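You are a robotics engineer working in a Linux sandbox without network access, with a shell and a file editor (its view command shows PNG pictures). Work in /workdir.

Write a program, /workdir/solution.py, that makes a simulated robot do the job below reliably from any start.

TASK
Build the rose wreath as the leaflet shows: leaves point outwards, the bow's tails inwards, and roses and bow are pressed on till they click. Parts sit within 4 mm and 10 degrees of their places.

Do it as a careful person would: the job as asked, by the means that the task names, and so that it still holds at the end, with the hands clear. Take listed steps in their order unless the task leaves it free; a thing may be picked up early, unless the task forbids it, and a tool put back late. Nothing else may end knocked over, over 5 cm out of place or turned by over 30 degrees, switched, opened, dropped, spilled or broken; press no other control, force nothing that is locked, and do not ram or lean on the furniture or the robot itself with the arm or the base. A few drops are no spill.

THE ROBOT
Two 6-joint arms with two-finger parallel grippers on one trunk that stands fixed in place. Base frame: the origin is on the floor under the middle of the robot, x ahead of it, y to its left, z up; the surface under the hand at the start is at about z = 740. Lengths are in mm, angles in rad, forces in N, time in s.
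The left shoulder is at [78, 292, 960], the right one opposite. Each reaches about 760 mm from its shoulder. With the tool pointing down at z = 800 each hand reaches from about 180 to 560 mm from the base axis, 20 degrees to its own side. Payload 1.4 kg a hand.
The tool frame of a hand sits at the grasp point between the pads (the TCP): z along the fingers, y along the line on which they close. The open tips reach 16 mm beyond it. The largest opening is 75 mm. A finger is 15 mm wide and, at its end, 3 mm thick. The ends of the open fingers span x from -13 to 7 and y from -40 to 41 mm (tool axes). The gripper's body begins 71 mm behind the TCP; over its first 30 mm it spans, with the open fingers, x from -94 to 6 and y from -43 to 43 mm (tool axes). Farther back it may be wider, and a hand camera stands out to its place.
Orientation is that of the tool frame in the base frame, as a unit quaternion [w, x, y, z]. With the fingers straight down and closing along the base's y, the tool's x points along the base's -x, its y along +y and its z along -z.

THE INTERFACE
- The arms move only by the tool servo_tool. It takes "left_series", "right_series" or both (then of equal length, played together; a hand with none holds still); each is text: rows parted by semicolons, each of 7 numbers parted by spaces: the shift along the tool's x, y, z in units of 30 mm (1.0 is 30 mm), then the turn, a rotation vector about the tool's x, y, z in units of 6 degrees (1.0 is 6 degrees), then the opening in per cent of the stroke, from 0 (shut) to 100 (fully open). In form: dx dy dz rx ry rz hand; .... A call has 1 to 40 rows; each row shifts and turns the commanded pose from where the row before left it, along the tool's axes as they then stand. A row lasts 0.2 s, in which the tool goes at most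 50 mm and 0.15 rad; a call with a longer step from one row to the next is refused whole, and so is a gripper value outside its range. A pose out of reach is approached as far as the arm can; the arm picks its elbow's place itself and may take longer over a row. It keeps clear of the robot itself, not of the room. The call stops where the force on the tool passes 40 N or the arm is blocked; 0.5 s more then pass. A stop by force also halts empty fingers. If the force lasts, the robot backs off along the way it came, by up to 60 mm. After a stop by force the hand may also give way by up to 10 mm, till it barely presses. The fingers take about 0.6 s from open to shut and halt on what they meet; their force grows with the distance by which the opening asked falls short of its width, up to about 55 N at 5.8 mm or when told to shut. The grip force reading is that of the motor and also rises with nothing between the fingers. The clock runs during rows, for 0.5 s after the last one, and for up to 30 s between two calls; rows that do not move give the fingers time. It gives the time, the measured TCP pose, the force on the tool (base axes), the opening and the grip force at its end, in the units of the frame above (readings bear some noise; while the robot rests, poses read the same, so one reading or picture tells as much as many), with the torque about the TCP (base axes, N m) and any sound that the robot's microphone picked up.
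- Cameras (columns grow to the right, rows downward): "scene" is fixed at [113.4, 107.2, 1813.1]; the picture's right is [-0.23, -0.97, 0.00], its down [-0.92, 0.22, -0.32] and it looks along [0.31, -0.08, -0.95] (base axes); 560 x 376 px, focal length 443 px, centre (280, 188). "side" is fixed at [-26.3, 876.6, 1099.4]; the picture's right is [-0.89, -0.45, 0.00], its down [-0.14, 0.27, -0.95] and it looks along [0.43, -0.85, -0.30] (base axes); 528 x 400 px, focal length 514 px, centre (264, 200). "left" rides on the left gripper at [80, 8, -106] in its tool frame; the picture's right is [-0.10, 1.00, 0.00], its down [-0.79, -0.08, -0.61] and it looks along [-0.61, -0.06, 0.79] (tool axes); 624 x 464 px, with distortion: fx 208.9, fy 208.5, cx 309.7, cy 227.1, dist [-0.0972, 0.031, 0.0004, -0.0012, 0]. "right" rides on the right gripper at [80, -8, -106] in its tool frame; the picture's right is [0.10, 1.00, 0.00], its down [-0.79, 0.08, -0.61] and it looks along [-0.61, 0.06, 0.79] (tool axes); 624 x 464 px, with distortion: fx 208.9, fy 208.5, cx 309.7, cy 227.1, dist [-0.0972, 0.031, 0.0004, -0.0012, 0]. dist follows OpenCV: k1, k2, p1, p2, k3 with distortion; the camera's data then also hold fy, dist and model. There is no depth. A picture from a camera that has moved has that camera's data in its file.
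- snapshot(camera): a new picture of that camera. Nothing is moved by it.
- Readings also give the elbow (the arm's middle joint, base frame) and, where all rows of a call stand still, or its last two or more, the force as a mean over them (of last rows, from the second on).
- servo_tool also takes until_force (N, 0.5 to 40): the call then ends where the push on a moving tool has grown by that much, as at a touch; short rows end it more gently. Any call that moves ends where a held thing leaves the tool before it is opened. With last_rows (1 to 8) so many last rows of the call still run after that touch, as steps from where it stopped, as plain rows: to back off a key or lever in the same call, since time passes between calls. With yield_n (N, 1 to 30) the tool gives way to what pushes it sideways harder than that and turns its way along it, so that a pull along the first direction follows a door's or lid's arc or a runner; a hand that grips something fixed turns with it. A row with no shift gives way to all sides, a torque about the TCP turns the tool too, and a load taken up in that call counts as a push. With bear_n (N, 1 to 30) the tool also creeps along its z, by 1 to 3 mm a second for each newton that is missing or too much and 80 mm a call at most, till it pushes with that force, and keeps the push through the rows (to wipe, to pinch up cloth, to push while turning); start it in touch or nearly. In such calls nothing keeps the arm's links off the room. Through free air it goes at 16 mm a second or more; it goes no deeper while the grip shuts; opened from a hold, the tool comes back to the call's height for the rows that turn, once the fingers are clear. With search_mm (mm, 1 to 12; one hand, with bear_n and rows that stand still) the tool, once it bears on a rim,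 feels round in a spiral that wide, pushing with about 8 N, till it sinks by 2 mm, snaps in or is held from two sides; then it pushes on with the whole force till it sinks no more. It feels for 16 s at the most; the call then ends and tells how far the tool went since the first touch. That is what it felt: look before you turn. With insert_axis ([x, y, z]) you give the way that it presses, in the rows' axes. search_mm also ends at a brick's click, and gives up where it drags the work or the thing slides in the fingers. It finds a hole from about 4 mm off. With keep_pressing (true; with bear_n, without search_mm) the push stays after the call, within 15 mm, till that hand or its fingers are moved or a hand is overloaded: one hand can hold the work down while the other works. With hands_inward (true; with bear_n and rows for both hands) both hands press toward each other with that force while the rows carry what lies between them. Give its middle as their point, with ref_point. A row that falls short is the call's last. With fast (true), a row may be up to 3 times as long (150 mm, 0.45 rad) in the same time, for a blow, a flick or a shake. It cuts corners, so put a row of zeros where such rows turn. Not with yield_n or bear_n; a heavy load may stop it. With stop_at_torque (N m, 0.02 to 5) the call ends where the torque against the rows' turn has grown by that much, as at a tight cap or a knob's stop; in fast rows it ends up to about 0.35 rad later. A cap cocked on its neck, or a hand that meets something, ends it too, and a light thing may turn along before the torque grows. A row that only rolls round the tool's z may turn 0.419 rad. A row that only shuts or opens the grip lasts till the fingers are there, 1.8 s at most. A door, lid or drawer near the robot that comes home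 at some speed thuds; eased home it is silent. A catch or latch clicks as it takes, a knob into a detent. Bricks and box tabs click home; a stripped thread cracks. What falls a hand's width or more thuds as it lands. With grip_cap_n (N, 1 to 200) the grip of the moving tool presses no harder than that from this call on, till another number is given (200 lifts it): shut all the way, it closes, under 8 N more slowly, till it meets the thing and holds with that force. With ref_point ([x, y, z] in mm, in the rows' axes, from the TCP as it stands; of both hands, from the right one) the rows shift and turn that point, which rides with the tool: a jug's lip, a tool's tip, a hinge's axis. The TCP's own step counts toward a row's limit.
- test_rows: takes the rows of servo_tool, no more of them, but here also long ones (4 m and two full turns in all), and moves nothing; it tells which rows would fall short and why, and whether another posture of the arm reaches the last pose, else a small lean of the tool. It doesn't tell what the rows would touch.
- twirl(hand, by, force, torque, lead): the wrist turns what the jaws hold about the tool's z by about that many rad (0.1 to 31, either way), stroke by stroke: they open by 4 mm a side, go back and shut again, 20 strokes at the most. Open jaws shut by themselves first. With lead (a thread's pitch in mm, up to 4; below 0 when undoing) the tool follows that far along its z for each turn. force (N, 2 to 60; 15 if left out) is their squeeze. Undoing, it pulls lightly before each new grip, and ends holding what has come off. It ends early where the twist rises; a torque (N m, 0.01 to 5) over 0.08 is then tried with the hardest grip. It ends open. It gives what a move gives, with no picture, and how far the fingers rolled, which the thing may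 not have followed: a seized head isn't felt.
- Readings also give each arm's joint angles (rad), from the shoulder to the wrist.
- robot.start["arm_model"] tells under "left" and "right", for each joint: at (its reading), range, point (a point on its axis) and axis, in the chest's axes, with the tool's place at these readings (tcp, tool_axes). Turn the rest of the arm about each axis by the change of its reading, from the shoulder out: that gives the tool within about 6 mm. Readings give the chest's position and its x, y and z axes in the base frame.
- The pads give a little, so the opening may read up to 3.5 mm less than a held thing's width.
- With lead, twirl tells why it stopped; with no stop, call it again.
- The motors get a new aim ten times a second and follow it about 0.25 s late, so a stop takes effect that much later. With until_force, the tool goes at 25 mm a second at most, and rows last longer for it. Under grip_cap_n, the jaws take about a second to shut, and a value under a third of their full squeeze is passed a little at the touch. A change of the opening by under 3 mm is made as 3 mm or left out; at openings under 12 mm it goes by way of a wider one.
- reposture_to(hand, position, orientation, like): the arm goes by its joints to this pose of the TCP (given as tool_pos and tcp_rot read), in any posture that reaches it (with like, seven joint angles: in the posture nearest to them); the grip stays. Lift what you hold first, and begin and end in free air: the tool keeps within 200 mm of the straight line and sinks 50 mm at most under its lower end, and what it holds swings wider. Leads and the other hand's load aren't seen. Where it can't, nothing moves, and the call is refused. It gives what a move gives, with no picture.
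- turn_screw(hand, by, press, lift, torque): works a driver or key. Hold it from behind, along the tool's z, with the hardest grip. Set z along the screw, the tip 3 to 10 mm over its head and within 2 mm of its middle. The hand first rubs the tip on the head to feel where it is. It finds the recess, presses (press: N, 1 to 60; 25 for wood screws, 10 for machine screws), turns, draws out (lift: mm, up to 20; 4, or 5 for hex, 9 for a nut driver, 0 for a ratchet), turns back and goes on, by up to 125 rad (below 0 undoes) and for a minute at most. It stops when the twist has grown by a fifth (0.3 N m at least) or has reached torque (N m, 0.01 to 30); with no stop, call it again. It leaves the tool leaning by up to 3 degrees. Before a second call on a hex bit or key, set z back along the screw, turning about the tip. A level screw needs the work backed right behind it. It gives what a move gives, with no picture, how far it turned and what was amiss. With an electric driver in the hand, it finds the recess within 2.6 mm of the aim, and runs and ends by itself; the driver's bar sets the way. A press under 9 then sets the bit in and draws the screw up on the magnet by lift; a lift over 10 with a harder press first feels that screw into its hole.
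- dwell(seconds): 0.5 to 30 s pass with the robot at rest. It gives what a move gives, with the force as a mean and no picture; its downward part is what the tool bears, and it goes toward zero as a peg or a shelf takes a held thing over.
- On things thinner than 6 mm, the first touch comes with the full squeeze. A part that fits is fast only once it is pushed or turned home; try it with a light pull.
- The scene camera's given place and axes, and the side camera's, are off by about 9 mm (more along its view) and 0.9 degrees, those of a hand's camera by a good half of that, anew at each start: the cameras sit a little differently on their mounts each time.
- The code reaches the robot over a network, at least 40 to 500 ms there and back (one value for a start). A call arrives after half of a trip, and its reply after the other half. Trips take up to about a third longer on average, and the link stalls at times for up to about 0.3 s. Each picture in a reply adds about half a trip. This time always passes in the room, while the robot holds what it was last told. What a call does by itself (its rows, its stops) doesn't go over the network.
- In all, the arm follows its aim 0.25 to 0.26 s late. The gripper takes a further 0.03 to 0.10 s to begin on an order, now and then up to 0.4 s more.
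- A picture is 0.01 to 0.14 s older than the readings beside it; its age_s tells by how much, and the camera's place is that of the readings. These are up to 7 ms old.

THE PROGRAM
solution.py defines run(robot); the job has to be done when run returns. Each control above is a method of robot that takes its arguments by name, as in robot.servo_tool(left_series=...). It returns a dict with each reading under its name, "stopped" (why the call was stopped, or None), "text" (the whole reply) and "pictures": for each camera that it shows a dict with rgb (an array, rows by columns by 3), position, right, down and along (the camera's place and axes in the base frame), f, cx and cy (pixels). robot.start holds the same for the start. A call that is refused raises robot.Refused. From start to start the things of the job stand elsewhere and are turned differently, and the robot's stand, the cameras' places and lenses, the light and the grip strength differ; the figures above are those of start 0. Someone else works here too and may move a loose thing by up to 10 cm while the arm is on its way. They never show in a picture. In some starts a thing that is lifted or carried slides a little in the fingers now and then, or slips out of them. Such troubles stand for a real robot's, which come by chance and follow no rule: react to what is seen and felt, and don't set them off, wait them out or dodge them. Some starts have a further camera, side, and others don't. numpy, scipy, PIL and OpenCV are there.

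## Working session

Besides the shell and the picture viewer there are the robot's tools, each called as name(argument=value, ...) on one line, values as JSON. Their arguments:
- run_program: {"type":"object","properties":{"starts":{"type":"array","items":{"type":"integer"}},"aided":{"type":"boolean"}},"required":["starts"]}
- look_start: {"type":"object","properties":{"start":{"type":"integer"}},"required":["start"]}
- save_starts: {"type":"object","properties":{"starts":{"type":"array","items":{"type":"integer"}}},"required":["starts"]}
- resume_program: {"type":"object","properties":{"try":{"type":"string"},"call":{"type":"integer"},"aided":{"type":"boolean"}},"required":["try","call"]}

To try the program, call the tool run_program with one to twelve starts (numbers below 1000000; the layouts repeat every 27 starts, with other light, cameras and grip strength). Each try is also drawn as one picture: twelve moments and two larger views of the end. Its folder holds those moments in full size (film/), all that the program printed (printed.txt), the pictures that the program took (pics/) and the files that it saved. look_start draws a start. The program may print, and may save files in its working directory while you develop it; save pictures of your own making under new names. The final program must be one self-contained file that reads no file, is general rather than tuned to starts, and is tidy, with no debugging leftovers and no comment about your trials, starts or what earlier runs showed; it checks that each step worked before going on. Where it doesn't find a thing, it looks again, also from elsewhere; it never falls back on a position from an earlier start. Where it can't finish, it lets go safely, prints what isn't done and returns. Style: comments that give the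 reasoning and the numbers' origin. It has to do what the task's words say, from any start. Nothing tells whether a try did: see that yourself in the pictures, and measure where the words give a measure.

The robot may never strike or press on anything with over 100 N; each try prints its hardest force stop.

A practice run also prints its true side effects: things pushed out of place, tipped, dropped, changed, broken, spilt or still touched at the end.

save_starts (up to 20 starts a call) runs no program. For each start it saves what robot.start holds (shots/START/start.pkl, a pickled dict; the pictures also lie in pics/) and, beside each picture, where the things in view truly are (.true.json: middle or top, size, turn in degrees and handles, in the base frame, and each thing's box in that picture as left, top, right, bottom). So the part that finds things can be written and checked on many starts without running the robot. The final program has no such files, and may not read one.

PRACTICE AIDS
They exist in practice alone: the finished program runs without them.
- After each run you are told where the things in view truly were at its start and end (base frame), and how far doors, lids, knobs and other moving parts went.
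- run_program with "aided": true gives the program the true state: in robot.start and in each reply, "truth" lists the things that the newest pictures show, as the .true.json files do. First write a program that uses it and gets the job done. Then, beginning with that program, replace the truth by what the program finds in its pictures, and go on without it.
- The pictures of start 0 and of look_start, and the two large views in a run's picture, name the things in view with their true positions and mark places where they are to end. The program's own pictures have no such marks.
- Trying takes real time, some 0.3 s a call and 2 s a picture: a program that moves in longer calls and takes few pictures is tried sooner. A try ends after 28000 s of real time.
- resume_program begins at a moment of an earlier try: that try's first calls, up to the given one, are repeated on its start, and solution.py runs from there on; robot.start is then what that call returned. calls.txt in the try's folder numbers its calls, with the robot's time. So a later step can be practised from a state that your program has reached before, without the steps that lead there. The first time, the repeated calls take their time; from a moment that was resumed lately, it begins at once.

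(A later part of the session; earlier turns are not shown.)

```bash
cd /workdir; ls runs/004_start0; cat > kin0.py <<'E'
import numpy as np
from scipy.spatial.transform import Rotation as Rot
J=[0,1,3,4,5,6]
def qR(q): return Rot.from_quat([q[1],q[2],q[3],q[0]]).as_matrix()
class Kin:
    def __init__(s,m,chest):
        s.at=np.array(m['at'])[J]; s.pt=np.array(m['point'])[J]+chest; ax=np.array(m['axis'])[J]; s.ax=ax/np.linalg.norm(ax,axis=1)[:,None]
        s.p=np.array(m['tcp'])+chest; u,_,v=np.linalg.svd(np.array(m['tool_axes']).T); s.R=u@v; s.rng=np.array(m['range'])[J]
    def fk(s,q):
        R=np.eye(3);t=np.zeros(3);A=[];P=[]
        for i in range(6):
            A.append(R@s.ax[i]);P.append(R@s.pt[i]+t)
            Ri=Rot.from_rotvec(s.ax[i]*(q[i]-s.at[i])).as_matrix()
            t=t+R@(s.pt[i]-Ri@s.pt[i]);R=R@Ri
        p=R@s.p+t;A=np.array(A);P=np.array(P)
        return p,R@s.R,np.vstack([np.cross(A,p-P).T,A.T])
    def ik(s,p,R,q):
        q=np.array(q,float)
        for i in range(30):
            pp,RR,Jc=s.fk(q)
            e=np.r_[p-pp,Rot.from_matrix(R@RR.T).as_rotvec()]
            q+=np.linalg.solve(Jc,e)
        return q
E
python3 - <<'E'
import pickle,glob
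from kin0 import *
np.set_printoptions(precision=1,suppress=True,linewidth=200)
m,log=pickle.load(open(glob.glob('runs/004_start0/**/exp1.pkl',recursive=True)[0],'rb'))
k=Kin(m['left'],np.array([0,0.1,959.9]))
pq=k.at
for h,p,R,l in log:
    q=np.array(l['left_joint angles'])[J]
    pp,RR,_=k.fk(q)
    qc=k.ik(p,R,q)
    print(p,'err',np.array(l['left_tool_pos'])-p,'fk',pp-l['left_tool_pos'],'dqc',(qc-pq).round(3)*1000,'qe',(q-qc)*1000); pq=qc
E
```

```text
calls.txt
exp1.pkl
film
film.png
pics
printed.txt
solution.py
[400. 100. 950.] err [ 2.3  2.2 -0.2] fk [ 0.4  0.7 -0.4] dqc [  62.  596. -608.   17.    7.   68.] qe [-11.4 -29.1  46.2 -46.5  -8.8 -19.4]
[400. 100. 950.] err [0.3 2.8 3.4] fk [0.1 0.1 0.2] dqc [-0. -0. -0.  0.  0. -0.] qe [ -9.4 -24.1  23.2 -16.5  -8.8 -12.4]
[400. 100. 830.] err [-3.6  3.9 10.1] fk [-0.2  0.2 -0.1] dqc [  -0.   71.  365. -436.    0.   -0.] qe [ -7.4 -13.8 -13.6  47.   -8.8 -11.4]
[400. 100. 830.] err [ 3.8 -0.2  7.5] fk [-0.1  0.5  0.2] dqc [ 0.  0. -0.  0.  0.  0.] qe [ -7.4 -12.8 -11.6   9.   -8.8 -11.4]
[402. 100. 830.] err [1.7 0.1 7.4] fk [-0.   0.2  0.3] dqc [ -2.   7. -12.   5.  -0.  -2.] qe [ -5.3 -19.7   0.3   3.9  -8.8  -9.3]
[404. 100. 830.] err [-0.7  0.9  5.6] fk [-0.3 -0.3 -0.2] dqc [ -2.   7. -12.   5.  -0.  -2.] qe [ -3.2 -20.5  12.3  -1.2  -8.8  -7.2]
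[406. 100. 830.] err [-3.2  1.4  3.8] fk [ 0.1  0.2 -0.3] dqc [ -2.   7. -12.   5.  -0.  -2.] qe [ -3.1 -22.5  24.5  -6.5  -8.8  -5.1]
[408. 100. 830.] err [-1.7 -0.4  4.8] fk [-0.2  0.3 -0.3] dqc [ -2.   7. -12.   5.  -0.  -2.] qe [ -1.  -24.5  22.7 -10.7  -8.8  -3. ]
[410. 100. 830.] err [-0.7 -0.9  5.3] fk [-0.2  0.2  0.3] dqc [ -2.   7. -12.   5.  -0.  -2.] qe [ -1.  -26.5  21.2 -12.1  -8.8  -0.9]
[412. 100. 830.] err [-1.1 -1.2  4.9] fk [ 0.1 -0.  -0.5] dqc [ -2.   7. -13.   5.  -0.  -2.] qe [  0.1 -22.6  19.7 -12.6  -8.8   1.1]
[410. 100. 830.] err [ 0.7 -2.1  4.7] fk [ 0.1  0.5 -0.3] dqc [ 2. -7. 13. -5.  0.  2.] qe [ -1.  -15.5   7.2  -7.1  -8.8  -0.9]
[408. 100. 830.] err [ 2.9 -2.6  4.8] fk [0.  0.1 0. ] dqc [ 2. -7. 12. -5.  0.  2.] qe [-1.  -8.5 -7.3 -1.7 -8.8 -3. ]
[406. 100. 830.] err [ 1.7 -1.3  2.8] fk [ 0.1  0.4 -0.2] dqc [ 2. -7. 12. -5.  0.  2.] qe [-3.1 -1.5 -8.5  3.5 -8.8 -5.1]
[404. 100. 830.] err [ 0.9 -0.5  0.8] fk [ 0.1  0.1 -0.3] dqc [ 2. -7. 12. -5.  0.  2.] qe [ -3.2   5.5 -10.7   6.8  -8.8  -7.2]
[402. 100. 830.] err [ 0.3  0.9 -2. ] fk [-0.3  0.2 -0.5] dqc [ 2. -7. 12. -5.  0.  2.] qe [-5.3 12.3 -8.7  6.9 -8.8 -9.3]
[400. 100. 830.] err [-0.1  1.9 -4.2] fk [-0.5  0.4 -0.5] dqc [ 2. -7. 12. -5.  0.  2.] qe [-7.4 19.2 -9.6  9.  -8.8 -9.4]
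[398. 100. 830.] err [-0.1  2.7 -6.5] fk [-0.5 -0.2 -0.4] dqc [ 2. -7. 12. -5.  0.  2.] qe [ -7.6  25.9 -11.4   8.   -8.8 -11.5]
[396. 100. 830.] err [-0.8  3.8 -8.4] fk [-0.  -0.2 -0.3] dqc [ 2. -7. 12. -5.  0.  2.] qe [ -9.7  30.6 -11.1   8.   -8.8 -11.7]
[394. 100. 830.] err [-0.1  3.5 -7.8] fk [-0.   0.2  0.1] dqc [ 2. -7. 12. -5.  0.  2.] qe [-10.9  28.3 -11.6   7.8  -8.8 -11.9]
[392. 100. 830.] err [-1.1  3.5 -8.2] fk [-0.1  0.9  0.2] dqc [ 2. -7. 11. -5.  0.  2.] qe [-11.1  26.9  -7.1   7.7  -8.8 -13.1]
[394. 100. 830.] err [-3.1  3.5 -8.3] fk [-0.1 -0.1  0.2] dqc [ -2.   7. -11.   5.  -0.  -2.] qe [-6.9 20.3  4.4  0.8 -8.8 -8.9]
[396. 100. 830.] err [-5.3  3.7 -8.3] fk [0.5 0.5 0.2] dqc [ -2.   7. -12.   5.  -0.  -2.] qe [-6.7 13.6 15.9 -4.  -8.8 -8.7]
[398. 100. 830.] err [-6.   3.9 -7.5] fk [-0.  -0.1  0.3] dqc [ -2.   7. -12.   5.  -0.  -2.] qe [-4.6  6.9 23.6 -7.  -8.8 -6.5]
[400. 100. 830.] err [-3.5  1.9 -4.6] fk [0.  0.4 0.1] dqc [ -2.   7. -12.   5.  -0.  -2.] qe [ -4.4   0.2  21.4 -12.   -8.8  -4.4]
[400. 102. 830.] err [-3.2  1.1 -4.5] fk [-0.1 -0.4 -0. ] dqc [-4. -4.  6. -3. -0. -4.] qe [-1.3  3.7 15.2 -9.4 -8.8 -0.3]
[400. 104. 830.] err [-2.7 -0.6 -4.4] fk [-0.1  0.2 -0.2] dqc [-4. -3.  6. -3. -0. -4.] qe [ 0.8  7.2  9.2 -6.8 -6.8  3.8]
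[400. 106. 830.] err [-2.4 -2.6 -4.4] fk [-0.4  0.3 -0.2] dqc [-4. -3.  6. -3. -0. -4.] qe [ 4.9 10.6  3.2 -4.3 -6.8  7. ]
[400. 108. 830.] err [-2.1 -4.1 -4.2] fk [-0.3  0.4 -0.4] dqc [-4. -3.  6. -3. -0. -4.] qe [ 7.1 14.  -2.7 -1.8 -6.8 11.1]
[400. 110. 830.] err [-1.  -4.1 -4.2] fk [-0.4  0.4 -0.4] dqc [-4. -3.  6. -2. -0. -4.] qe [ 6.3 17.4 -8.5  0.7 -6.8  9.3]
[400. 112. 830.] err [-0.4 -4.8 -4.4] fk [ 0.   0.  -0.3] dqc [-4. -3.  6. -2. -0. -4.] qe [  7.5  20.7 -14.3   1.1  -6.8  10.5]
[400. 110. 830.] err [-0.6 -2.3 -4.6] fk [-0.4  0.7 -0.4] dqc [ 4.  3. -6.  2.  0.  4.] qe [ 1.3 17.4 -6.5  0.7 -6.8  6.3]
[400. 108. 830.] err [-1.1 -0.8 -4.5] fk [-0.5  0.2 -0.5] dqc [ 4.  3. -6.  2.  0.  4.] qe [ 0.1 14.  -0.7 -1.8 -6.8  2.1]
[400. 106. 830.] err [-1.6  0.3 -4.5] fk [-0.4  0.4 -0.5] dqc [ 4.  3. -6.  3.  0.  4.] qe [-2.1 10.6  5.2 -4.3 -6.8 -2. ]
[400. 104. 830.] err [-2.   1.9 -4.5] fk [-0.4  0.1 -0.5] dqc [ 4.  3. -6.  3.  0.  4.] qe [-4.2  7.2 11.2 -6.8 -6.8 -6.2]
[400. 102. 830.] err [-2.1  3.8 -4.5] fk [-0.3  0.2 -0.5] dqc [ 4.  3. -6.  3.  0.  4.] qe [-8.3  3.7 17.2 -9.4 -6.8 -8.3]
[400. 100. 830.] err [-1.5  4.4 -3.7] fk [ 0.1  0.6 -0.5] dqc [ 4.  4. -6.  3.  0.  4.] qe [-11.4   0.2  19.4 -12.   -6.8 -12.4]
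[400.  98. 830.] err [-2.3  4.6 -3.4] fk [ 0.1  0.6 -0.5] dqc [ 4.  4. -6.  3.  0.  4.] qe [-11.5  -3.4  24.6 -13.6  -8.8 -13.5]
[400.  96. 830.] err [-2.5  4.1 -3. ] fk [ 0.1 -0.2 -0.1] dqc [ 4.  4. -6.  3.  0.  4.] qe [ -8.6  -7.   26.9 -16.3  -8.8 -10.5]
[400.  94. 830.] err [-1.8  4.6 -1.8] fk [-0.   0.  -0.3] dqc [ 4.  4. -6.  3.  0.  4.] qe [-10.6 -10.7  28.2 -17.1  -8.8 -12.6]
[400.  92. 830.] err [-0.6  3.3  0.4] fk [-0.1  0.3 -0.1] dqc [ 4.  4. -6.  3.  0.  4.] qe [ -9.7 -14.3  23.7 -14.8  -8.8 -11.6]
[400.  94. 830.] err [-0.8  1.2  0.5] fk [-0.  -0.4 -0. ] dqc [-4. -4.  6. -3. -0. -4.] qe [ -3.6 -10.7  16.2 -12.1  -8.8  -7.6]
[400.  96. 830.] err [-0.3 -0.2  0.5] fk [-0.1 -0.4 -0. ] dqc [-4. -4.  6. -3. -0. -4.] qe [-1.6 -7.   9.9 -9.3 -8.8 -3.5]
[400.  98. 830.] err [ 0.2 -1.7  0.7] fk [ 0.2  0.5 -0.2] dqc [-4. -4.  6. -3. -0. -4.] qe [-1.5 -3.4  3.6 -6.6 -8.8  0.5]
[400. 100. 830.] err [ 1.  -2.9  0.6] fk [-0.2  0.3 -0.1] dqc [-4. -4.  6. -3. -0. -4.] qe [ 1.6  0.2 -2.6 -4.  -6.8  4.6]
[400. 100. 832.] err [ 0.8 -2.6 -1.3] fk [-0.   0.1 -0.2] dqc [ 0. -3. -4.  6.  0.  0.] qe [  1.6   2.9   1.  -10.4  -6.8   2.6]
[400. 100. 834.] err [ 0.1 -2.5 -3.1] fk [-0.2  0.4 -0.3] dqc [-0. -3. -4.  6.  0. -0.] qe [  1.6   5.7   4.7 -12.8  -6.8   4.6]
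[400. 100. 836.] err [-0.6 -1.8 -4.7] fk [-0.1  0.1 -0.6] dqc [ 0. -3. -4.  6.  0.  0.] qe [  1.6   8.3   8.4 -16.2  -6.8   2.6]
[400. 100. 838.] err [-2.1 -1.2 -6.2] fk [ 0.1  0.2 -0.1] dqc [-0. -3. -4.  6.  0. -0.] qe [  1.6   9.   12.2 -15.6  -6.8   2.6]
[400. 100. 840.] err [-3.  -0.6 -8. ] fk [-0.3  0.2 -0. ] dqc [ 0. -3. -4.  6.  0.  0.] qe [  1.6  11.6  16.1 -16.1  -6.8   2.6]
[400. 100. 842.] err [-4.5 -0.1 -9.5] fk [-0.3  0.5 -0.2] dqc [ 0. -3. -4.  7.  0.  0.] qe [  1.6  14.1  20.  -15.6  -6.8   2.6]
[400. 100. 840.] err [-4.5 -0.1 -7.5] fk [-0.3  0.5 -0.2] dqc [ 0.  3.  4. -7.  0.  0.] qe [ 1.6 11.6 16.1 -9.1 -6.8  2.6]
[400. 100. 838.] err [-4.3 -0.1 -5.6] fk [-0.5  0.5 -0.1] dqc [-0.  3.  4. -6.  0. -0.] qe [ 1.6  9.  12.2 -2.6 -6.8  2.6]
[400. 100. 836.] err [-4.1 -0.2 -3.7] fk [-0.2  0.4 -0.1] dqc [-0.  3.  4. -6.  0. -0.] qe [ 1.6  6.3  8.4  1.8 -6.8  2.6]
[400. 100. 834.] err [-4.  -0.3 -1.8] fk [ 0.1  0.3 -0.1] dqc [ 0.  3.  4. -6.  0.  0.] qe [ 1.6  3.7  4.7  6.2 -6.8  2.6]
[400. 100. 832.] err [-3.1 -0.9  0. ] fk [-0.2  0.5 -0. ] dqc [ 0.  3.  4. -6.  0.  0.] qe [ 1.6  0.9  1.   9.6 -6.8  2.6]
[400. 100. 830.] err [-1.2 -1.2  1.5] fk [-0.8  0.2 -0.5] dqc [-0.  3.  4. -6.  0. -0.] qe [ 1.6  0.2 -2.6  9.  -6.8  2.6]
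[400. 100. 828.] err [ 0.  -2.1  2.9] fk [-0.1  0.1 -0.3] dqc [ 0.  3.  4. -6.  0.  0.] qe [ 1.6 -2.7 -6.2  6.4 -6.8  2.6]
[400. 100. 826.] err [ 1.5 -3.1  4.5] fk [-0.4  0.4 -0.4] dqc [ 0.  3.  3. -6.  0.  0.] qe [ 1.6 -5.5 -8.6  5.7 -6.8  2.6]
[400. 100. 824.] err [ 0.7 -2.7  4.7] fk [ 0.2  0.2 -0. ] dqc [-0.  3.  3. -6.  0. -0.] qe [ 1.6 -8.4 -6.   5.  -6.8  2.6]
[400. 100. 822.] err [ 1.5 -3.   6.5] fk [ 0.2 -0.1  0. ] dqc [ 0.  3.  3. -6.  0.  0.] qe [  1.6 -11.4  -9.3   7.3  -6.8   4.6]
[400. 100. 824.] err [ 1.3 -3.   4.5] fk [ 0.1  0.1 -0.2] dqc [-0. -3. -3.  6.  0.  0.] qe [ 1.6 -8.4 -5.   1.  -6.8  4.6]
[400. 100. 826.] err [ 1.3 -2.6  2.6] fk [-0.3 -0.  -0.2] dqc [ 0. -3. -3.  6.  0.  0.] qe [ 1.6 -5.5 -1.6 -3.3 -6.8  2.6]
[400. 100. 828.] err [ 1.2 -2.5  0.8] fk [-0.2 -0.1 -0.4] dqc [ 0. -3. -3.  6.  0.  0.] qe [ 1.6 -2.7  1.8 -9.6 -6.8  2.6]
[400. 100. 830.] err [ 0.5 -2.2 -1. ] fk [-0.4  0.  -0.4] dqc [-0. -3. -4.  6.  0. -0.] qe [  1.6   0.2   5.4 -12.   -6.8   2.6]
[395.5  80.9 823.3] err [-2.3  6.6 -7.8] fk [ 0.   0.4 -0.3] dqc [  94. -189.  333. -402. -119. -904.] qe [ -8.9  28.5 -12.9  23.3  16.5  43.2]
[436.9 182.  878.4] err [ -6.5  -2.2 -15.1] fk [-0.5 -0.1  0.1] dqc [-259. -136.  -26.  119.  246.  810.] qe [  7.7  21.9  28.  -23.9 -17.  -36.3]
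[422.4   0.8 888.6] err [5.4 0.4 6.5] fk [ 0.1  0.6 -0.1] dqc [ 375.  353. -606.  311. -198. -665.] qe [ -6.7 -26.6  23.3 -34.4  15.4  33.4]
[326.3 259.  863.3] err [-2.8 -4.1 -3.3] fk [-0.6  0.  -0.4] dqc [-520. -633. 1026. -292.   35.   31.] qe [11.3 23.1 -8.7 14.2 -5.5 14.3]
[304.2  37.3 873.6] err [-0.2  0.   3.3] fk [-0.1 -0.1 -0.2] dqc [ 633.  256. -379.  170.  228. 1348.] qe [ -5.3 -21.7  18.9 -24.3 -18.  -44.2]
[357.6 299.2 898.5] err [-6.2 -2.5 -8.1] fk [-0.3  0.3 -0.2] dqc [-807. -274.  248.  -88. -108. -726.] qe [10.7 16.5 15.1  4.9 16.6 45.1]
[403.3 116.7 830.8] err [-3.3  1.8  2.2] fk [-0.2  0.5  0.2] dqc [ 468.  456. -337.  -19.   62.  544.] qe [ -5.2 -27.3  33.8 -23.4 -15.3 -39.9]
[346.5 145.8 891.2] err [ 6.2 -3.8 -4.6] fk [-0.1 -0.1  0.1] dqc [ -39. -299.  178.  202.  -25.  413.] qe [  9.3  20.6  -9.3 -30.5   9.8 -40.9]
[385.7  96.6 867.5] err [-2.1  4.5  3.8] fk [-0.2  0.2 -0.5] dqc [  122.   270.  -285.   -90.   -93. -1127.] qe [ -8.3 -19.7  16.9   5.2   8.1  38.1]
[433.5  68.1 869.9] err [-5.9  8.   3.5] fk [ 0.  -0.1 -0. ] dqc [   4.   73. -121.  -95. -118. -513.] qe [ -5.7 -29.7  32.2   5.7  16.4  38. ]
[418.1  71.8 890.1] err [ 6.5 -4.5  5.4] fk [0.1 0.6 0. ] dqc [  35.   88. -229.  307.   51.  -29.] qe [ -8.5 -37.2  37.9 -64.5 -16.9  11. ]
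[322.5 135.1 883.7] err [-3.4 -1.2 -4.3] fk [0.1 0.  0.2] dqc [ -25. -339.  559. -127.   39.  333.] qe [  7.6  26.2 -13.6  19.1 -13.7 -41.3]
[360.7  59.6 827.3] err [-6.1  7.2  3.1] fk [0.4 0.2 0.2] dqc [  64.  247. -145. -157.   74.  794.] qe [ -9.8 -19.6  19.9  13.4 -15.1 -49.3]
[400.8  59.9 895.4] err [ 0.9 -2.6  5.4] fk [-0.2  0.2 -0.3] dqc [ -39.  143. -511.  407.  -63. -487.] qe [  6.2 -22.3  14.2 -16.3  11.2  20.9]
[394.4 278.1 855.2] err [-4.7 -3.5 -6.1] fk [ 0.1 -0.1  0.2] dqc [-557. -403.  780. -439.  134.  671.] qe [  7.2  23.   -4.8   9.9 -12.6 -30.7]
[363.8 186.1 899.6] err [ -4.    1.7 -11.7] fk [-0.2 -0.2 -0.2] dqc [280. -96. -62. 204.   7. 272.] qe [ -6.   14.1  32.9 -34.5 -13.1 -36.3]
[413.7 149.2 862.3] err [-4.9  6.4  2.9] fk [-0.3 -0.3  0.2] dqc [  52.  274. -229.  -78.  -34. -291.] qe [ -8.6 -28.3  30.2   5.    8.8  35.8]
[410.2 213.3 894.6] err [ 3.4 -2.8 -5.4] fk [-0.3 -0.   0.2] dqc [ -118.  -196.   151.   -88.  -253. -1503.] qe [  7.1  26.8 -15.   -7.6  13.9  47. ]
[439.1 290.4 821.2] err [-0.8 -5.7  8. ] fk [ 0.1 -0.4 -0.2] dqc [-191.  136.  128. -288.  382. 1333.] qe [ 11.7 -25.6   4.    7.  -14.7 -26. ]
[443.6  44.6 897.8] err [ 6.7 -1.4  8.2] fk [-0.2 -0.5 -0.2] dqc [ 545.  315. -847.  726.   37.  623.] qe [ -8.1 -33.9  28.9 -54.6 -11.2 -38.2]
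[372.   69.7 884.2] err [-3.9  4.7 -0.9] fk [ 0.1 -0.1  0. ] dqc [ -35. -278.  516. -203. -191.   42.] qe [  5.5  15.4 -21.3  41.6  23.  -17. ]
[380.8 132.8 894.5] err [-1.4 -1.3 -4.6] fk [ 0.3 -0.6  0.6] dqc [  -82.  -173.   203.  -247.  -209. -1918.] qe [  7.8  24.  -17.   12.2  14.5  45.7]
[392.2   8.5 877.5] err [-0.7 -0.1  3.5] fk [ 0.2  0.3 -0.1] dqc [ 239.  307. -388.   54.   41.  183.] qe [ -2.7 -30.5  38.  -33.2 -12.9 -17.7]
[376.9 278.7 825.3] err [ 2.9 -2.4 -0.6] fk [-0.  -0.1 -0.2] dqc [-734. -195.  541. -110.   91.  985.] qe [  7.1  11.2 -13.1  -1.7  -7.8 -28.6]
[351.6 129.1 897.3] err [-1.1 -2.3 -9.2] fk [-0.4  0.6 -0.4] dqc [ 496.  -78. -209.  231.   37.  -91.] qe [ -3.4  14.   22.2 -27.6 -15.6  22.2]
```

```bash
cd /workdir; python3 - <<'E'
import pickle,glob
from kin0 import *
np.set_printoptions(precision=2,suppress=True,linewidth=200)
m,log=pickle.load(open('runs/004_start0/exp1.pkl','rb'))
k=Kin(m['left'],np.array([0,0.1,959.9]))
E=[];T=[]
for h,p,R,l in log:
    q=np.array(l['left_joint angles'])[J]
    pp,RR,Jc=k.fk(q)
    qc=k.ik(p,R,q)
    tau=Jc[:3].T@np.array(l['left_ft_force'])/1000+Jc[3:].T@np.array(l['left_ft_torque'])
    E.append(q-qc);T.append(tau)
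E=np.array(E);T=np.array(T)
for sl in (slice(3,64),slice(64,None)):
  for j in range(6):
    A=np.c_[E[sl,j],np.ones(len(E[sl]))]
    c=np.linalg.lstsq(A,T[sl,j],rcond=None)[0]
    print(j,c,np.std(A@c-T[sl,j]),np.std(T[sl,j]))
for s in range(27):
    d=pickle.load(open(f'shots/{s}/start.pkl','rb'))
    P=d['pictures']
    print(s,d['chest position'],d['left_tool_pos'],d['right_tool_pos'],d['arm_model']['left']['point'][0],list(P),P['scene']['position'],P['scene']['f'],P['left']['f'],P['left']['cx'],P['left']['cy'],P['left']['dist'][:2],P['right']['f'],P['left']['rgb'].shape[:2])
E
```

```text
0 [29.56  0.05] 0.23304824212781777 0.27245174366164576
1 [-15.87   0.15] 0.48425165478004845 0.5296894128097385
2 [80.5  -0.41] 0.5815376250844357 1.1344248596976445
3 [-60.9   -0.27] 0.6488310271360365 0.82040065534033
4 [-52.77  -0.42] 0.10527986485935115 0.11773769100560187
5 [8.86 0.02] 0.0726655418444357 0.09335853154287171
0 [13.75  0.02] 0.2495918541479856 0.271384767397587
1 [-15.02   0.27] 0.4162576064692303 0.5526330786326719
2 [70.43 -0.41] 0.6363029593299295 1.5274983196094405
3 [-24.44   0.02] 0.9604857286433054 1.1414025620309272
4 [-0.07 -0.01] 0.13047414454041611 0.13047805205299876
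5 [ 0.92 -0.03] 0.13467639729149328 0.1385253499097311
0 [-0.0, 0.1, 959.9] [280.0, 181.7, 1002.0] [288.6, -418.6, 955.6] [60.0, 300.0, -40.9] ['scene', 'right', 'left', 'side'] [ 113.4  107.2 1813.1] 443.2 208.9 309.7 227.1 [-0.1   0.03] 208.9 (464, 624)
1 [0.2, -0.1, 960.0] [291.6, 160.3, 1013.4] [318.1, -101.1, 959.4] [60.0, 300.0, -40.9] ['scene', 'right', 'left', 'side'] [ 749.9   41.6 1793.8] 427.3 208.9 309.7 227.1 [-0.1   0.03] 208.9 (464, 624)
2 [0.1, -0.1, 959.9] [341.3, 200.2, 958.3] [287.3, -423.9, 988.3] [60.0, 300.0, -40.9] ['scene', 'right', 'left', 'side'] [ 225.2  131.2 1807.9] 407.3 208.9 309.7 227.1 [-0.1   0.03] 208.9 (464, 624)
3 [-0.0, -0.1, 960.1] [305.9, 138.8, 958.3] [364.3, -207.8, 958.6] [60.0, 300.0, -40.9] ['scene', 'right', 'left', 'side'] [ 508.  -215.5 2186.8] 491.3 208.9 309.7 227.1 [-0.1   0.03] 208.9 (464, 624)
4 [-0.1, -0.0, 960.3] [321.3, 97.6, 958.3] [346.2, -186.3, 958.4] [60.0, 300.0, -40.9] ['scene', 'right', 'left', 'side'] [ 715.9  -31.9 1846.5] 484.8 208.9 309.7 227.1 [-0.1   0.03] 208.9 (464, 624)
5 [0.1, 0.0, 960.0] [315.5, 117.8, 993.4] [262.8, -466.7, 980.3] [60.0, 300.0, -40.9] ['scene', 'right', 'left', 'side'] [ 270.4  131.8 1864.1] 330.1 208.9 309.7 227.1 [-0.1   0.03] 208.9 (464, 624)
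6 [0.0, -0.1, 960.1] [301.6, 257.5, 982.2] [309.1, -376.6, 956.4] [60.0, 300.0, -40.9] ['scene', 'right', 'left', 'side'] [ -51.5  190.3 2134.9] 516.5 208.9 309.7 227.1 [-0.1   0.03] 208.9 (464, 624)
7 [-0.1, -0.0, 960.0] [293.5, 159.4, 1012.1] [303.4, -134.8, 1006.0] [60.0, 300.0, -40.9] ['scene', 'right', 'left', 'side'] [ 618.7 -252.6 1749.3] 380.2 208.9 309.7 227.1 [-0.1   0.03] 208.9 (464, 624)
8 [-0.1, 0.0, 959.9] [316.5, 115.2, 960.0] [313.9, -533.6, 958.8] [60.0, 300.0, -40.9] ['scene', 'right', 'left', 'side'] [ 193.7  -36.5 1832. ] 390.4 208.9 309.7 227.1 [-0.1   0.03] 208.9 (464, 624)
9 [-0.0, -0.1, 960.0] [305.6, 138.7, 958.6] [299.2, -147.6, 980.6] [60.0, 300.0, -40.9] ['scene', 'right', 'left', 'side'] [ 606.9  170.3 1785.6] 401.4 208.9 309.7 227.1 [-0.1   0.03] 208.9 (464, 624)
10 [-0.0, 0.1, 959.8] [354.3, 173.7, 958.4] [321.3, -87.5, 958.9] [60.0, 300.0, -40.9] ['scene', 'right', 'left', 'side'] [ 469.1   82.6 2147.2] 506.2 208.9 309.7 227.1 [-0.1   0.03] 208.9 (464, 624)
11 [-0.2, 0.1, 959.8] [282.1, 181.6, 1022.5] [320.8, -90.2, 958.9] [60.0, 300.0, -40.9] ['scene', 'right', 'left', 'side'] [ 491.3   57.  1845.8] 380.8 208.9 309.7 227.1 [-0.1   0.03] 208.9 (464, 624)
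12 [0.1, -0.1, 960.1] [297.0, 399.5, 956.6] [253.9, -588.2, 959.2] [60.0, 300.0, -40.9] ['scene', 'right', 'left', 'side'] [ 347.2 -231.  1896.4] 311.9 208.9 309.7 227.1 [-0.1   0.03] 208.9 (464, 624)
13 [0.0, -0.1, 960.1] [297.3, 407.9, 989.3] [333.6, -210.0, 991.0] [60.0, 300.0, -40.9] ['scene', 'right', 'left', 'side'] [ 288.  -295.1 1817.7] 338.3 208.9 309.7 227.1 [-0.1   0.03] 208.9 (464, 624)
14 [0.0, -0.0, 960.2] [347.8, 190.1, 958.0] [305.5, -130.9, 993.8] [60.0, 300.0, -40.9] ['scene', 'right', 'left', 'side'] [ 569.1  -24.5 1809.9] 367.3 208.9 309.7 227.1 [-0.1   0.03] 208.9 (464, 624)
15 [0.2, 0.1, 959.8] [364.2, 276.3, 958.2] [313.9, -111.6, 958.3] [60.0, 300.0, -40.9] ['scene', 'right', 'left', 'side'] [ 789.4 -781.  1764.9] 516.5 208.9 309.7 227.1 [-0.1   0.03] 208.9 (464, 624)
16 [0.0, 0.1, 960.0] [308.0, 123.8, 958.5] [302.8, -136.7, 958.3] [60.0, 300.0, -40.9] ['scene', 'right', 'left', 'side'] [ 268.2  113.7 2179.3] 516.5 208.9 309.7 227.1 [-0.1   0.03] 208.9 (464, 624)
17 [-0.1, -0.2, 960.1] [285.6, 175.7, 1014.3] [324.3, -77.3, 958.7] [60.0, 300.0, -40.9] ['scene', 'right', 'left', 'side'] [  31.1    9.5 2197.4] 516.5 208.9 309.7 227.1 [-0.1   0.03] 208.9 (464, 624)
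18 [0.0, -0.1, 960.0] [336.3, 210.3, 957.8] [277.9, -439.2, 956.2] [60.0, 300.0, -40.9] ['scene', 'right', 'left', 'side'] [ 293.2  146.4 1842.9] 355.0 208.9 309.7 227.1 [-0.1   0.03] 208.9 (464, 624)
19 [-0.0, 0.2, 960.0] [294.2, 159.5, 1004.7] [269.6, -451.5, 995.2] [60.0, 300.0, -40.9] ['scene', 'right', 'left', 'side'] [ 244.6  209.2 1827.7] 400.9 208.9 309.7 227.1 [-0.1   0.03] 208.9 (464, 624)
20 [0.0, 0.1, 959.9] [277.3, 280.4, 1003.3] [310.1, -365.4, 955.9] [60.0, 300.0, -40.9] ['scene', 'right', 'left', 'side'] [ 173.6  200.7 1860.3] 348.2 208.9 309.7 227.1 [-0.1   0.03] 208.9 (464, 624)
21 [-0.1, 0.2, 960.0] [340.7, 259.9, 957.7] [292.7, -410.5, 952.9] [60.0, 300.0, -40.9] ['scene', 'right', 'left', 'side'] [ 134.2   52.8 2172. ] 516.5 208.9 309.7 227.1 [-0.1   0.03] 208.9 (464, 624)
22 [-0.0, 0.1, 960.1] [298.7, 396.0, 956.5] [330.1, -283.7, 957.8] [60.0, 300.0, -40.9] ['scene', 'right', 'left', 'side'] [ 185.5  138.5 1802.4] 375.6 208.9 309.7 227.1 [-0.1   0.03] 208.9 (464, 624)
23 [-0.2, 0.1, 960.0] [309.4, 121.9, 958.6] [270.7, -448.9, 956.5] [60.0, 300.0, -40.9] ['scene', 'right', 'left', 'side'] [ 159.4 -266.8 1780.8] 395.4 208.9 309.7 227.1 [-0.1   0.03] 208.9 (464, 624)
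24 [0.0, -0.1, 960.0] [298.2, 261.2, 957.7] [298.7, -399.7, 954.0] [60.0, 300.0, -40.9] ['scene', 'right', 'left', 'side'] [ 587.    42.3 1855. ] 409.5 208.9 309.7 227.1 [-0.1   0.03] 208.9 (464, 624)
25 [0.1, 0.0, 959.9] [323.3, 228.9, 1013.9] [258.4, -80.4, 997.6] [60.0, 300.0, -40.9] ['scene', 'right', 'left', 'side'] [ 507.7   13.  1831.4] 340.8 208.9 309.7 227.1 [-0.1   0.03] 208.9 (464, 624)
26 [0.1, 0.0, 960.0] [328.2, 223.7, 959.2] [292.2, -409.0, 955.2] [60.0, 300.0, -40.9] ['scene', 'right', 'left', 'side'] [ 471.7  179.2 2168.4] 516.5 208.9 309.7 227.1 [-0.1   0.03] 208.9 (464, 624)
```

```bash
cd /workdir; mkdir -p src exps
cat > src/a_base.py <<'E'
import cv2
import numpy as np
from scipy.spatial.transform import Rotation

# Lengths are in mm and angles in rad; a pose is a 4x4 matrix.
DEG = np.pi / 180
UP = np.array([0.0, 0.0, 1.0])
TOOL_DOWN = np.diag([-1.0, 1.0, -1.0])  # fingers straight down, closing along the base's y


# ---------------------------------------------------------------- geometry

def rot(vector):
    return cv2.Rodrigues(np.asarray(vector, float))[0]


def rotvec(R):
    return Rotation.from_matrix(R).as_rotvec()


def rot_x(angle):
    return rot([angle, 0, 0])


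def rot_y(angle):
    return rot([0, angle, 0])


def rot_z(angle):
    return rot([0, 0, angle])


def pose(R=None, p=(0, 0, 0)):
    T = np.eye(4)
    if R is not None:
        T[:3, :3] = R
    T[:3, 3] = p
    return T


def inv(T):
    return pose(T[:3, :3].T, -T[:3, :3].T @ T[:3, 3])


def apply(T, points):
    return np.asarray(points, float) @ T[:3, :3].T + T[:3, 3]


def shifted(T, offset):
    return pose(T[:3, :3], T[:3, 3] + offset)


def unit(v):
    return v / np.maximum(np.linalg.norm(v, axis=-1, keepdims=True), 1e-9)


def wrap(angle):
    return (angle + np.pi) % (2 * np.pi) - np.pi


def gap(A, B):
    """Distance and angle between two poses."""
    return np.linalg.norm(A[:3, 3] - B[:3, 3]), np.linalg.norm(rotvec(A[:3, :3].T @ B[:3, :3]))


def between(A, B, share):
    turn = rot(rotvec(B[:3, :3] @ A[:3, :3].T) * share)
    return pose(turn @ A[:3, :3], A[:3, 3] + share * (B[:3, 3] - A[:3, 3]))


class Kinematics:
    """One arm: a yaw joint, three parallel pitch joints, a sideways wrist joint and a roll."""

    JOINTS = [0, 1, 3, 4, 5, 6]  # the third of the seven readings is always zero
    SQUARE = np.array([0, 0, 1, 1, 1, 0]) * np.pi / 2  # arm straight ahead, tool straight down

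    def __init__(self, model, chest):
        self.at = np.array(model["at"])[self.JOINTS]
        self.points = np.array(model["point"])[self.JOINTS] + chest
        self.axes = unit(np.array(model["axis"])[self.JOINTS])
        self.tool = pose(Rotation.from_matrix(np.array(model["tool_axes"]).T).as_matrix(), np.array(model["tcp"]) + chest)
        self.low, self.high = np.array(model["range"])[self.JOINTS].T
        # Restate the arm in its square posture, in which the inverse has a closed form.
        tool, self.points, axes = self.chain(self.SQUARE)
        self.at, self.axes, self.tool = self.SQUARE, np.round(axes), pose(TOOL_DOWN, tool[:3, 3])
        self.signs = self.axes.sum(1)
        self.foot = self.points[0, :2]
        wrist = np.array([self.points[5, 0], self.foot[1], self.points[4, 2]])
        self.wrist_in_tool = apply(inv(self.tool), wrist)
        plane = np.c_[self.points[1:4, 0] - self.foot[0], self.points[1:4, 2]]
        self.shoulder = plane[0]
        self.links = np.array([plane[1] - plane[0], plane[2] - plane[1], [wrist[0] - self.foot[0], wrist[2]] - plane[2]])

    def chain(self, q):
        """The tool's pose, and a point on and the direction of each joint's axis."""
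        T, points, axes = np.eye(4), [], []
        for point, axis, angle in zip(self.points, self.axes, q - self.at):
            points.append(apply(T, point))
            axes.append(T[:3, :3] @ axis)
            R = rot(axis * angle)
            T = T @ pose(R, point - R @ point)
        return T @ self.tool, np.array(points), np.array(axes)

    def forward(self, q):
        return self.chain(q)[0]

    def jacobian(self, q):
        T, points, axes = self.chain(q)
        return np.vstack([np.cross(axes, T[:3, 3] - points).T, axes.T])

    def inverse(self, T):
        """Joint angles for one pose or a stack of them; NaN where the arm is too short."""
        R, p = T[..., :3, :3], T[..., :3, 3]
        wrist = p + R @ self.wrist_in_tool
        dx, dy = wrist[..., 0] - self.foot[0], wrist[..., 1] - self.foot[1]
        azimuth = np.arctan2(dy, dx)
        c, s = np.cos(azimuth)[..., None], np.sin(azimuth)[..., None]
        M = R @ TOOL_DOWN
        row_x, row_y, row_z = c * M[..., 0, :] + s * M[..., 1, :], c * M[..., 1, :] - s * M[..., 0, :], M[..., 2, :]
        lean = -np.arcsin(np.clip(row_y[..., 2], -1, 1))
        pitch = np.arctan2(row_x[..., 2], row_z[..., 2])
        roll = np.arctan2(row_y[..., 0], row_y[..., 1])
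        lengths = np.linalg.norm(self.links, axis=1)
        rests = np.arctan2(self.links[:, 0], self.links[:, 1])
        out = np.hypot(dx, dy) - lengths[2] * np.sin(rests[2] + pitch) - self.shoulder[0]
        up = wrist[..., 2] - lengths[2] * np.cos(rests[2] + pitch) - self.shoulder[1]
        with np.errstate(invalid="ignore"):
            bend = np.arccos((out ** 2 + up ** 2 - lengths[0] ** 2 - lengths[1] ** 2) / (2 * lengths[0] * lengths[1]))
        upper = np.arctan2(out, up) - np.arctan2(lengths[1] * np.sin(bend), lengths[0] + lengths[1] * np.cos(bend))
        first, second = upper - rests[0], bend - rests[1] + rests[0]
        return np.stack([azimuth, first, second, pitch - first - second, lean, roll], -1) * self.signs + self.at

    def margin(self, q):
        """How far the joints are from their stops, and the elbow from stretched out (below 0: out of reach)."""
        stretched = self.at[2] - np.arctan2(*self.links[1]) + np.arctan2(*self.links[0])
        room = np.minimum(np.minimum(q - self.low, self.high - q).min(-1), (q[..., 2] - stretched - 0.3) / 2)
        return np.nan_to_num(room, nan=-1.0)
E
cat > src/b_arm.py <<'E'
class Arm:
    """Moves one arm to within a millimetre by its readings, in spite of the friction in its joints."""

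    # A joint only starts once its command leads by enough to break its friction, so it rests within a band
    # round the command.  Half widths and middles (reading minus command), from slow to-and-fro steps.
    BAND = np.array([9.0, 25.0, 17.0, 12.0, 9.0, 11.0]) / 1000
    BIAS = np.array([0.0, 0.0, 6.0, -3.0, 0.0, 0.0]) / 1000
    STILL = np.array([0.5, 0.5, 0.6, 1.0, 1.2, 3.0]) / 1000  # smaller joint moves (0.2 mm at the tool) are left out

    def __init__(self, robot, side):
        self.robot, self.side = robot, side
        self.kin = Kinematics(robot.start["arm_model"][side], np.array(robot.start["chest position"]))
        self.band, self.bias = self.BAND.copy(), self.BIAS.copy()
        self.heading = np.zeros(6)  # the way each joint last moved
        self.opening = 100.0
        self.take(robot.start)
        self.command = self.kin.forward(self.q)

    def take(self, reply):
        self.reply = reply
        w, x, y, z = reply[self.side + "_tcp_rot"]
        self.read = pose(Rotation.from_quat([x, y, z, w]).as_matrix(), reply[self.side + "_tool_pos"])
        self.width = reply[self.side + "_width"]
        self.q = self.kin.inverse(self.read)

    def rows(self, poses, openings):
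        rows = []
        for T, opening in zip(poses, openings):
            step = inv(self.command) @ T
            rows.append([*step[:3, 3] / 30, *rotvec(step[:3, :3]) / (6 * DEG), opening])
            self.command = T
        return "; ".join(" ".join(f"{value:.5f}" for value in row) for row in rows)

    def send(self, poses, **options):
        for first in range(0, len(poses), 40):
            part = poses[first:first + 40]
            series = self.rows(part, [self.opening] * len(part))
            self.take(self.robot.servo_tool(**{self.side + "_series": series}, **options))
            if self.reply["stopped"]:
                break
        return self.reply

    def follow(self, path, settle=3, **options):
        """Run through joint postures, each command leading by the friction band of the way its joint moves."""
        start, before = self.q, self.q
        aim, heading = self.kin.inverse(self.command), self.heading.copy()
        poses, run = [], np.zeros(6)
        for q in path:
            moves = np.abs(q - before) > self.STILL
            way = np.where(moves, np.sign(q - before), heading)
            run = np.where(way == heading, run, 0) + np.where(moves, np.abs(q - before), 0)
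            heading = way
            aim = np.where(moves, q - self.bias + heading * self.band, aim)
            before = np.where(moves, q, before)
            T, last = self.kin.forward(aim), poses[-1] if poses else self.command
            distance, angle = gap(last, T)
            count = int(max(distance / 48, angle / 0.145)) + 1  # a row's limits: 50 mm and 0.15 rad
            poses += [between(last, T, (i + 1) / count) for i in range(count)]
        self.send(poses + poses[-1:] * settle, **options)
        return start, heading, run

    def learn(self, start, heading, run):
        """Where a joint has slid, its rest against the command shows that edge of the band."""
        slid = (run > 0) & ((np.abs(self.q - start) > 0.002) | (run > 0.02))
        miss = np.where(slid, self.q - self.kin.inverse(self.command) - self.bias + heading * self.band, 0)
        turned = slid & (heading == -self.heading)
        band = np.clip(self.band - np.where(turned, heading * miss * 0.25, 0), 0.5 * self.BAND, 1.6 * self.BAND)
        self.bias += miss + heading * (band - self.band)
        self.band = band
        self.heading = np.where(slid, heading, self.heading)

    def line(self, T, step=40.0):
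        distance, angle = gap(self.read, T)
        count = int(max(distance / step, angle / 0.12)) + 1
        return self.kin.inverse(np.array([between(self.read, T, (i + 1) / count) for i in range(count)]))

    def go(self, T, step=40.0, settle=3):
        self.learn(*self.follow(self.line(T, step), settle))
E
cat > build.py <<'E'
import glob,sys
src=''
for f in sorted(glob.glob('/workdir/src/*.py')): src+=open(f).read().rstrip('\n')+'\n\n\n'
for f in sys.argv[1:]: src+=open(f).read().rstrip('\n')+'\n\n\n'
open('/workdir/solution.py','w').write(src.rstrip('\n')+'\n')
compile(src,'solution.py','exec')
lib=''.join(open(f).read()+'\n\n' for f in sorted(glob.glob('/workdir/src/*.py')))
open('/workdir/lib.py','w').write(lib)
E
cat > exps/e2.py <<'E'
import pickle
np.set_printoptions(precision=1,suppress=True,linewidth=200)
def run(robot):
    a=Arm(robot,'left'); rng=np.random.default_rng(1)
    print(gap(a.kin.forward(a.q),a.read), (a.q-np.array(robot.start['left_joint angles'])[a.kin.JOINTS])*1000)
    def go(T,**k):
        q=a.q
        a.go(T,**k); print('dq',(a.kin.inverse(T)-q)*1000,'err',a.read[:3,3]-T[:3,3],'qe',(a.q-a.kin.inverse(T))*1000)
    for i in range(6):
        T=pose(rot_z(rng.uniform(-1.2,.3))@TOOL_DOWN,[rng.uniform(300,450),rng.uniform(0,300),rng.uniform(820,900)])
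        go(T);go(T)
        for k in range(3):
            T=shifted(T,rng.normal(size=3)*2);go(T)
        print(a.band*1000,a.bias*1000)
E
python3 build.py exps/e2.py
```

```text
(no output)
```

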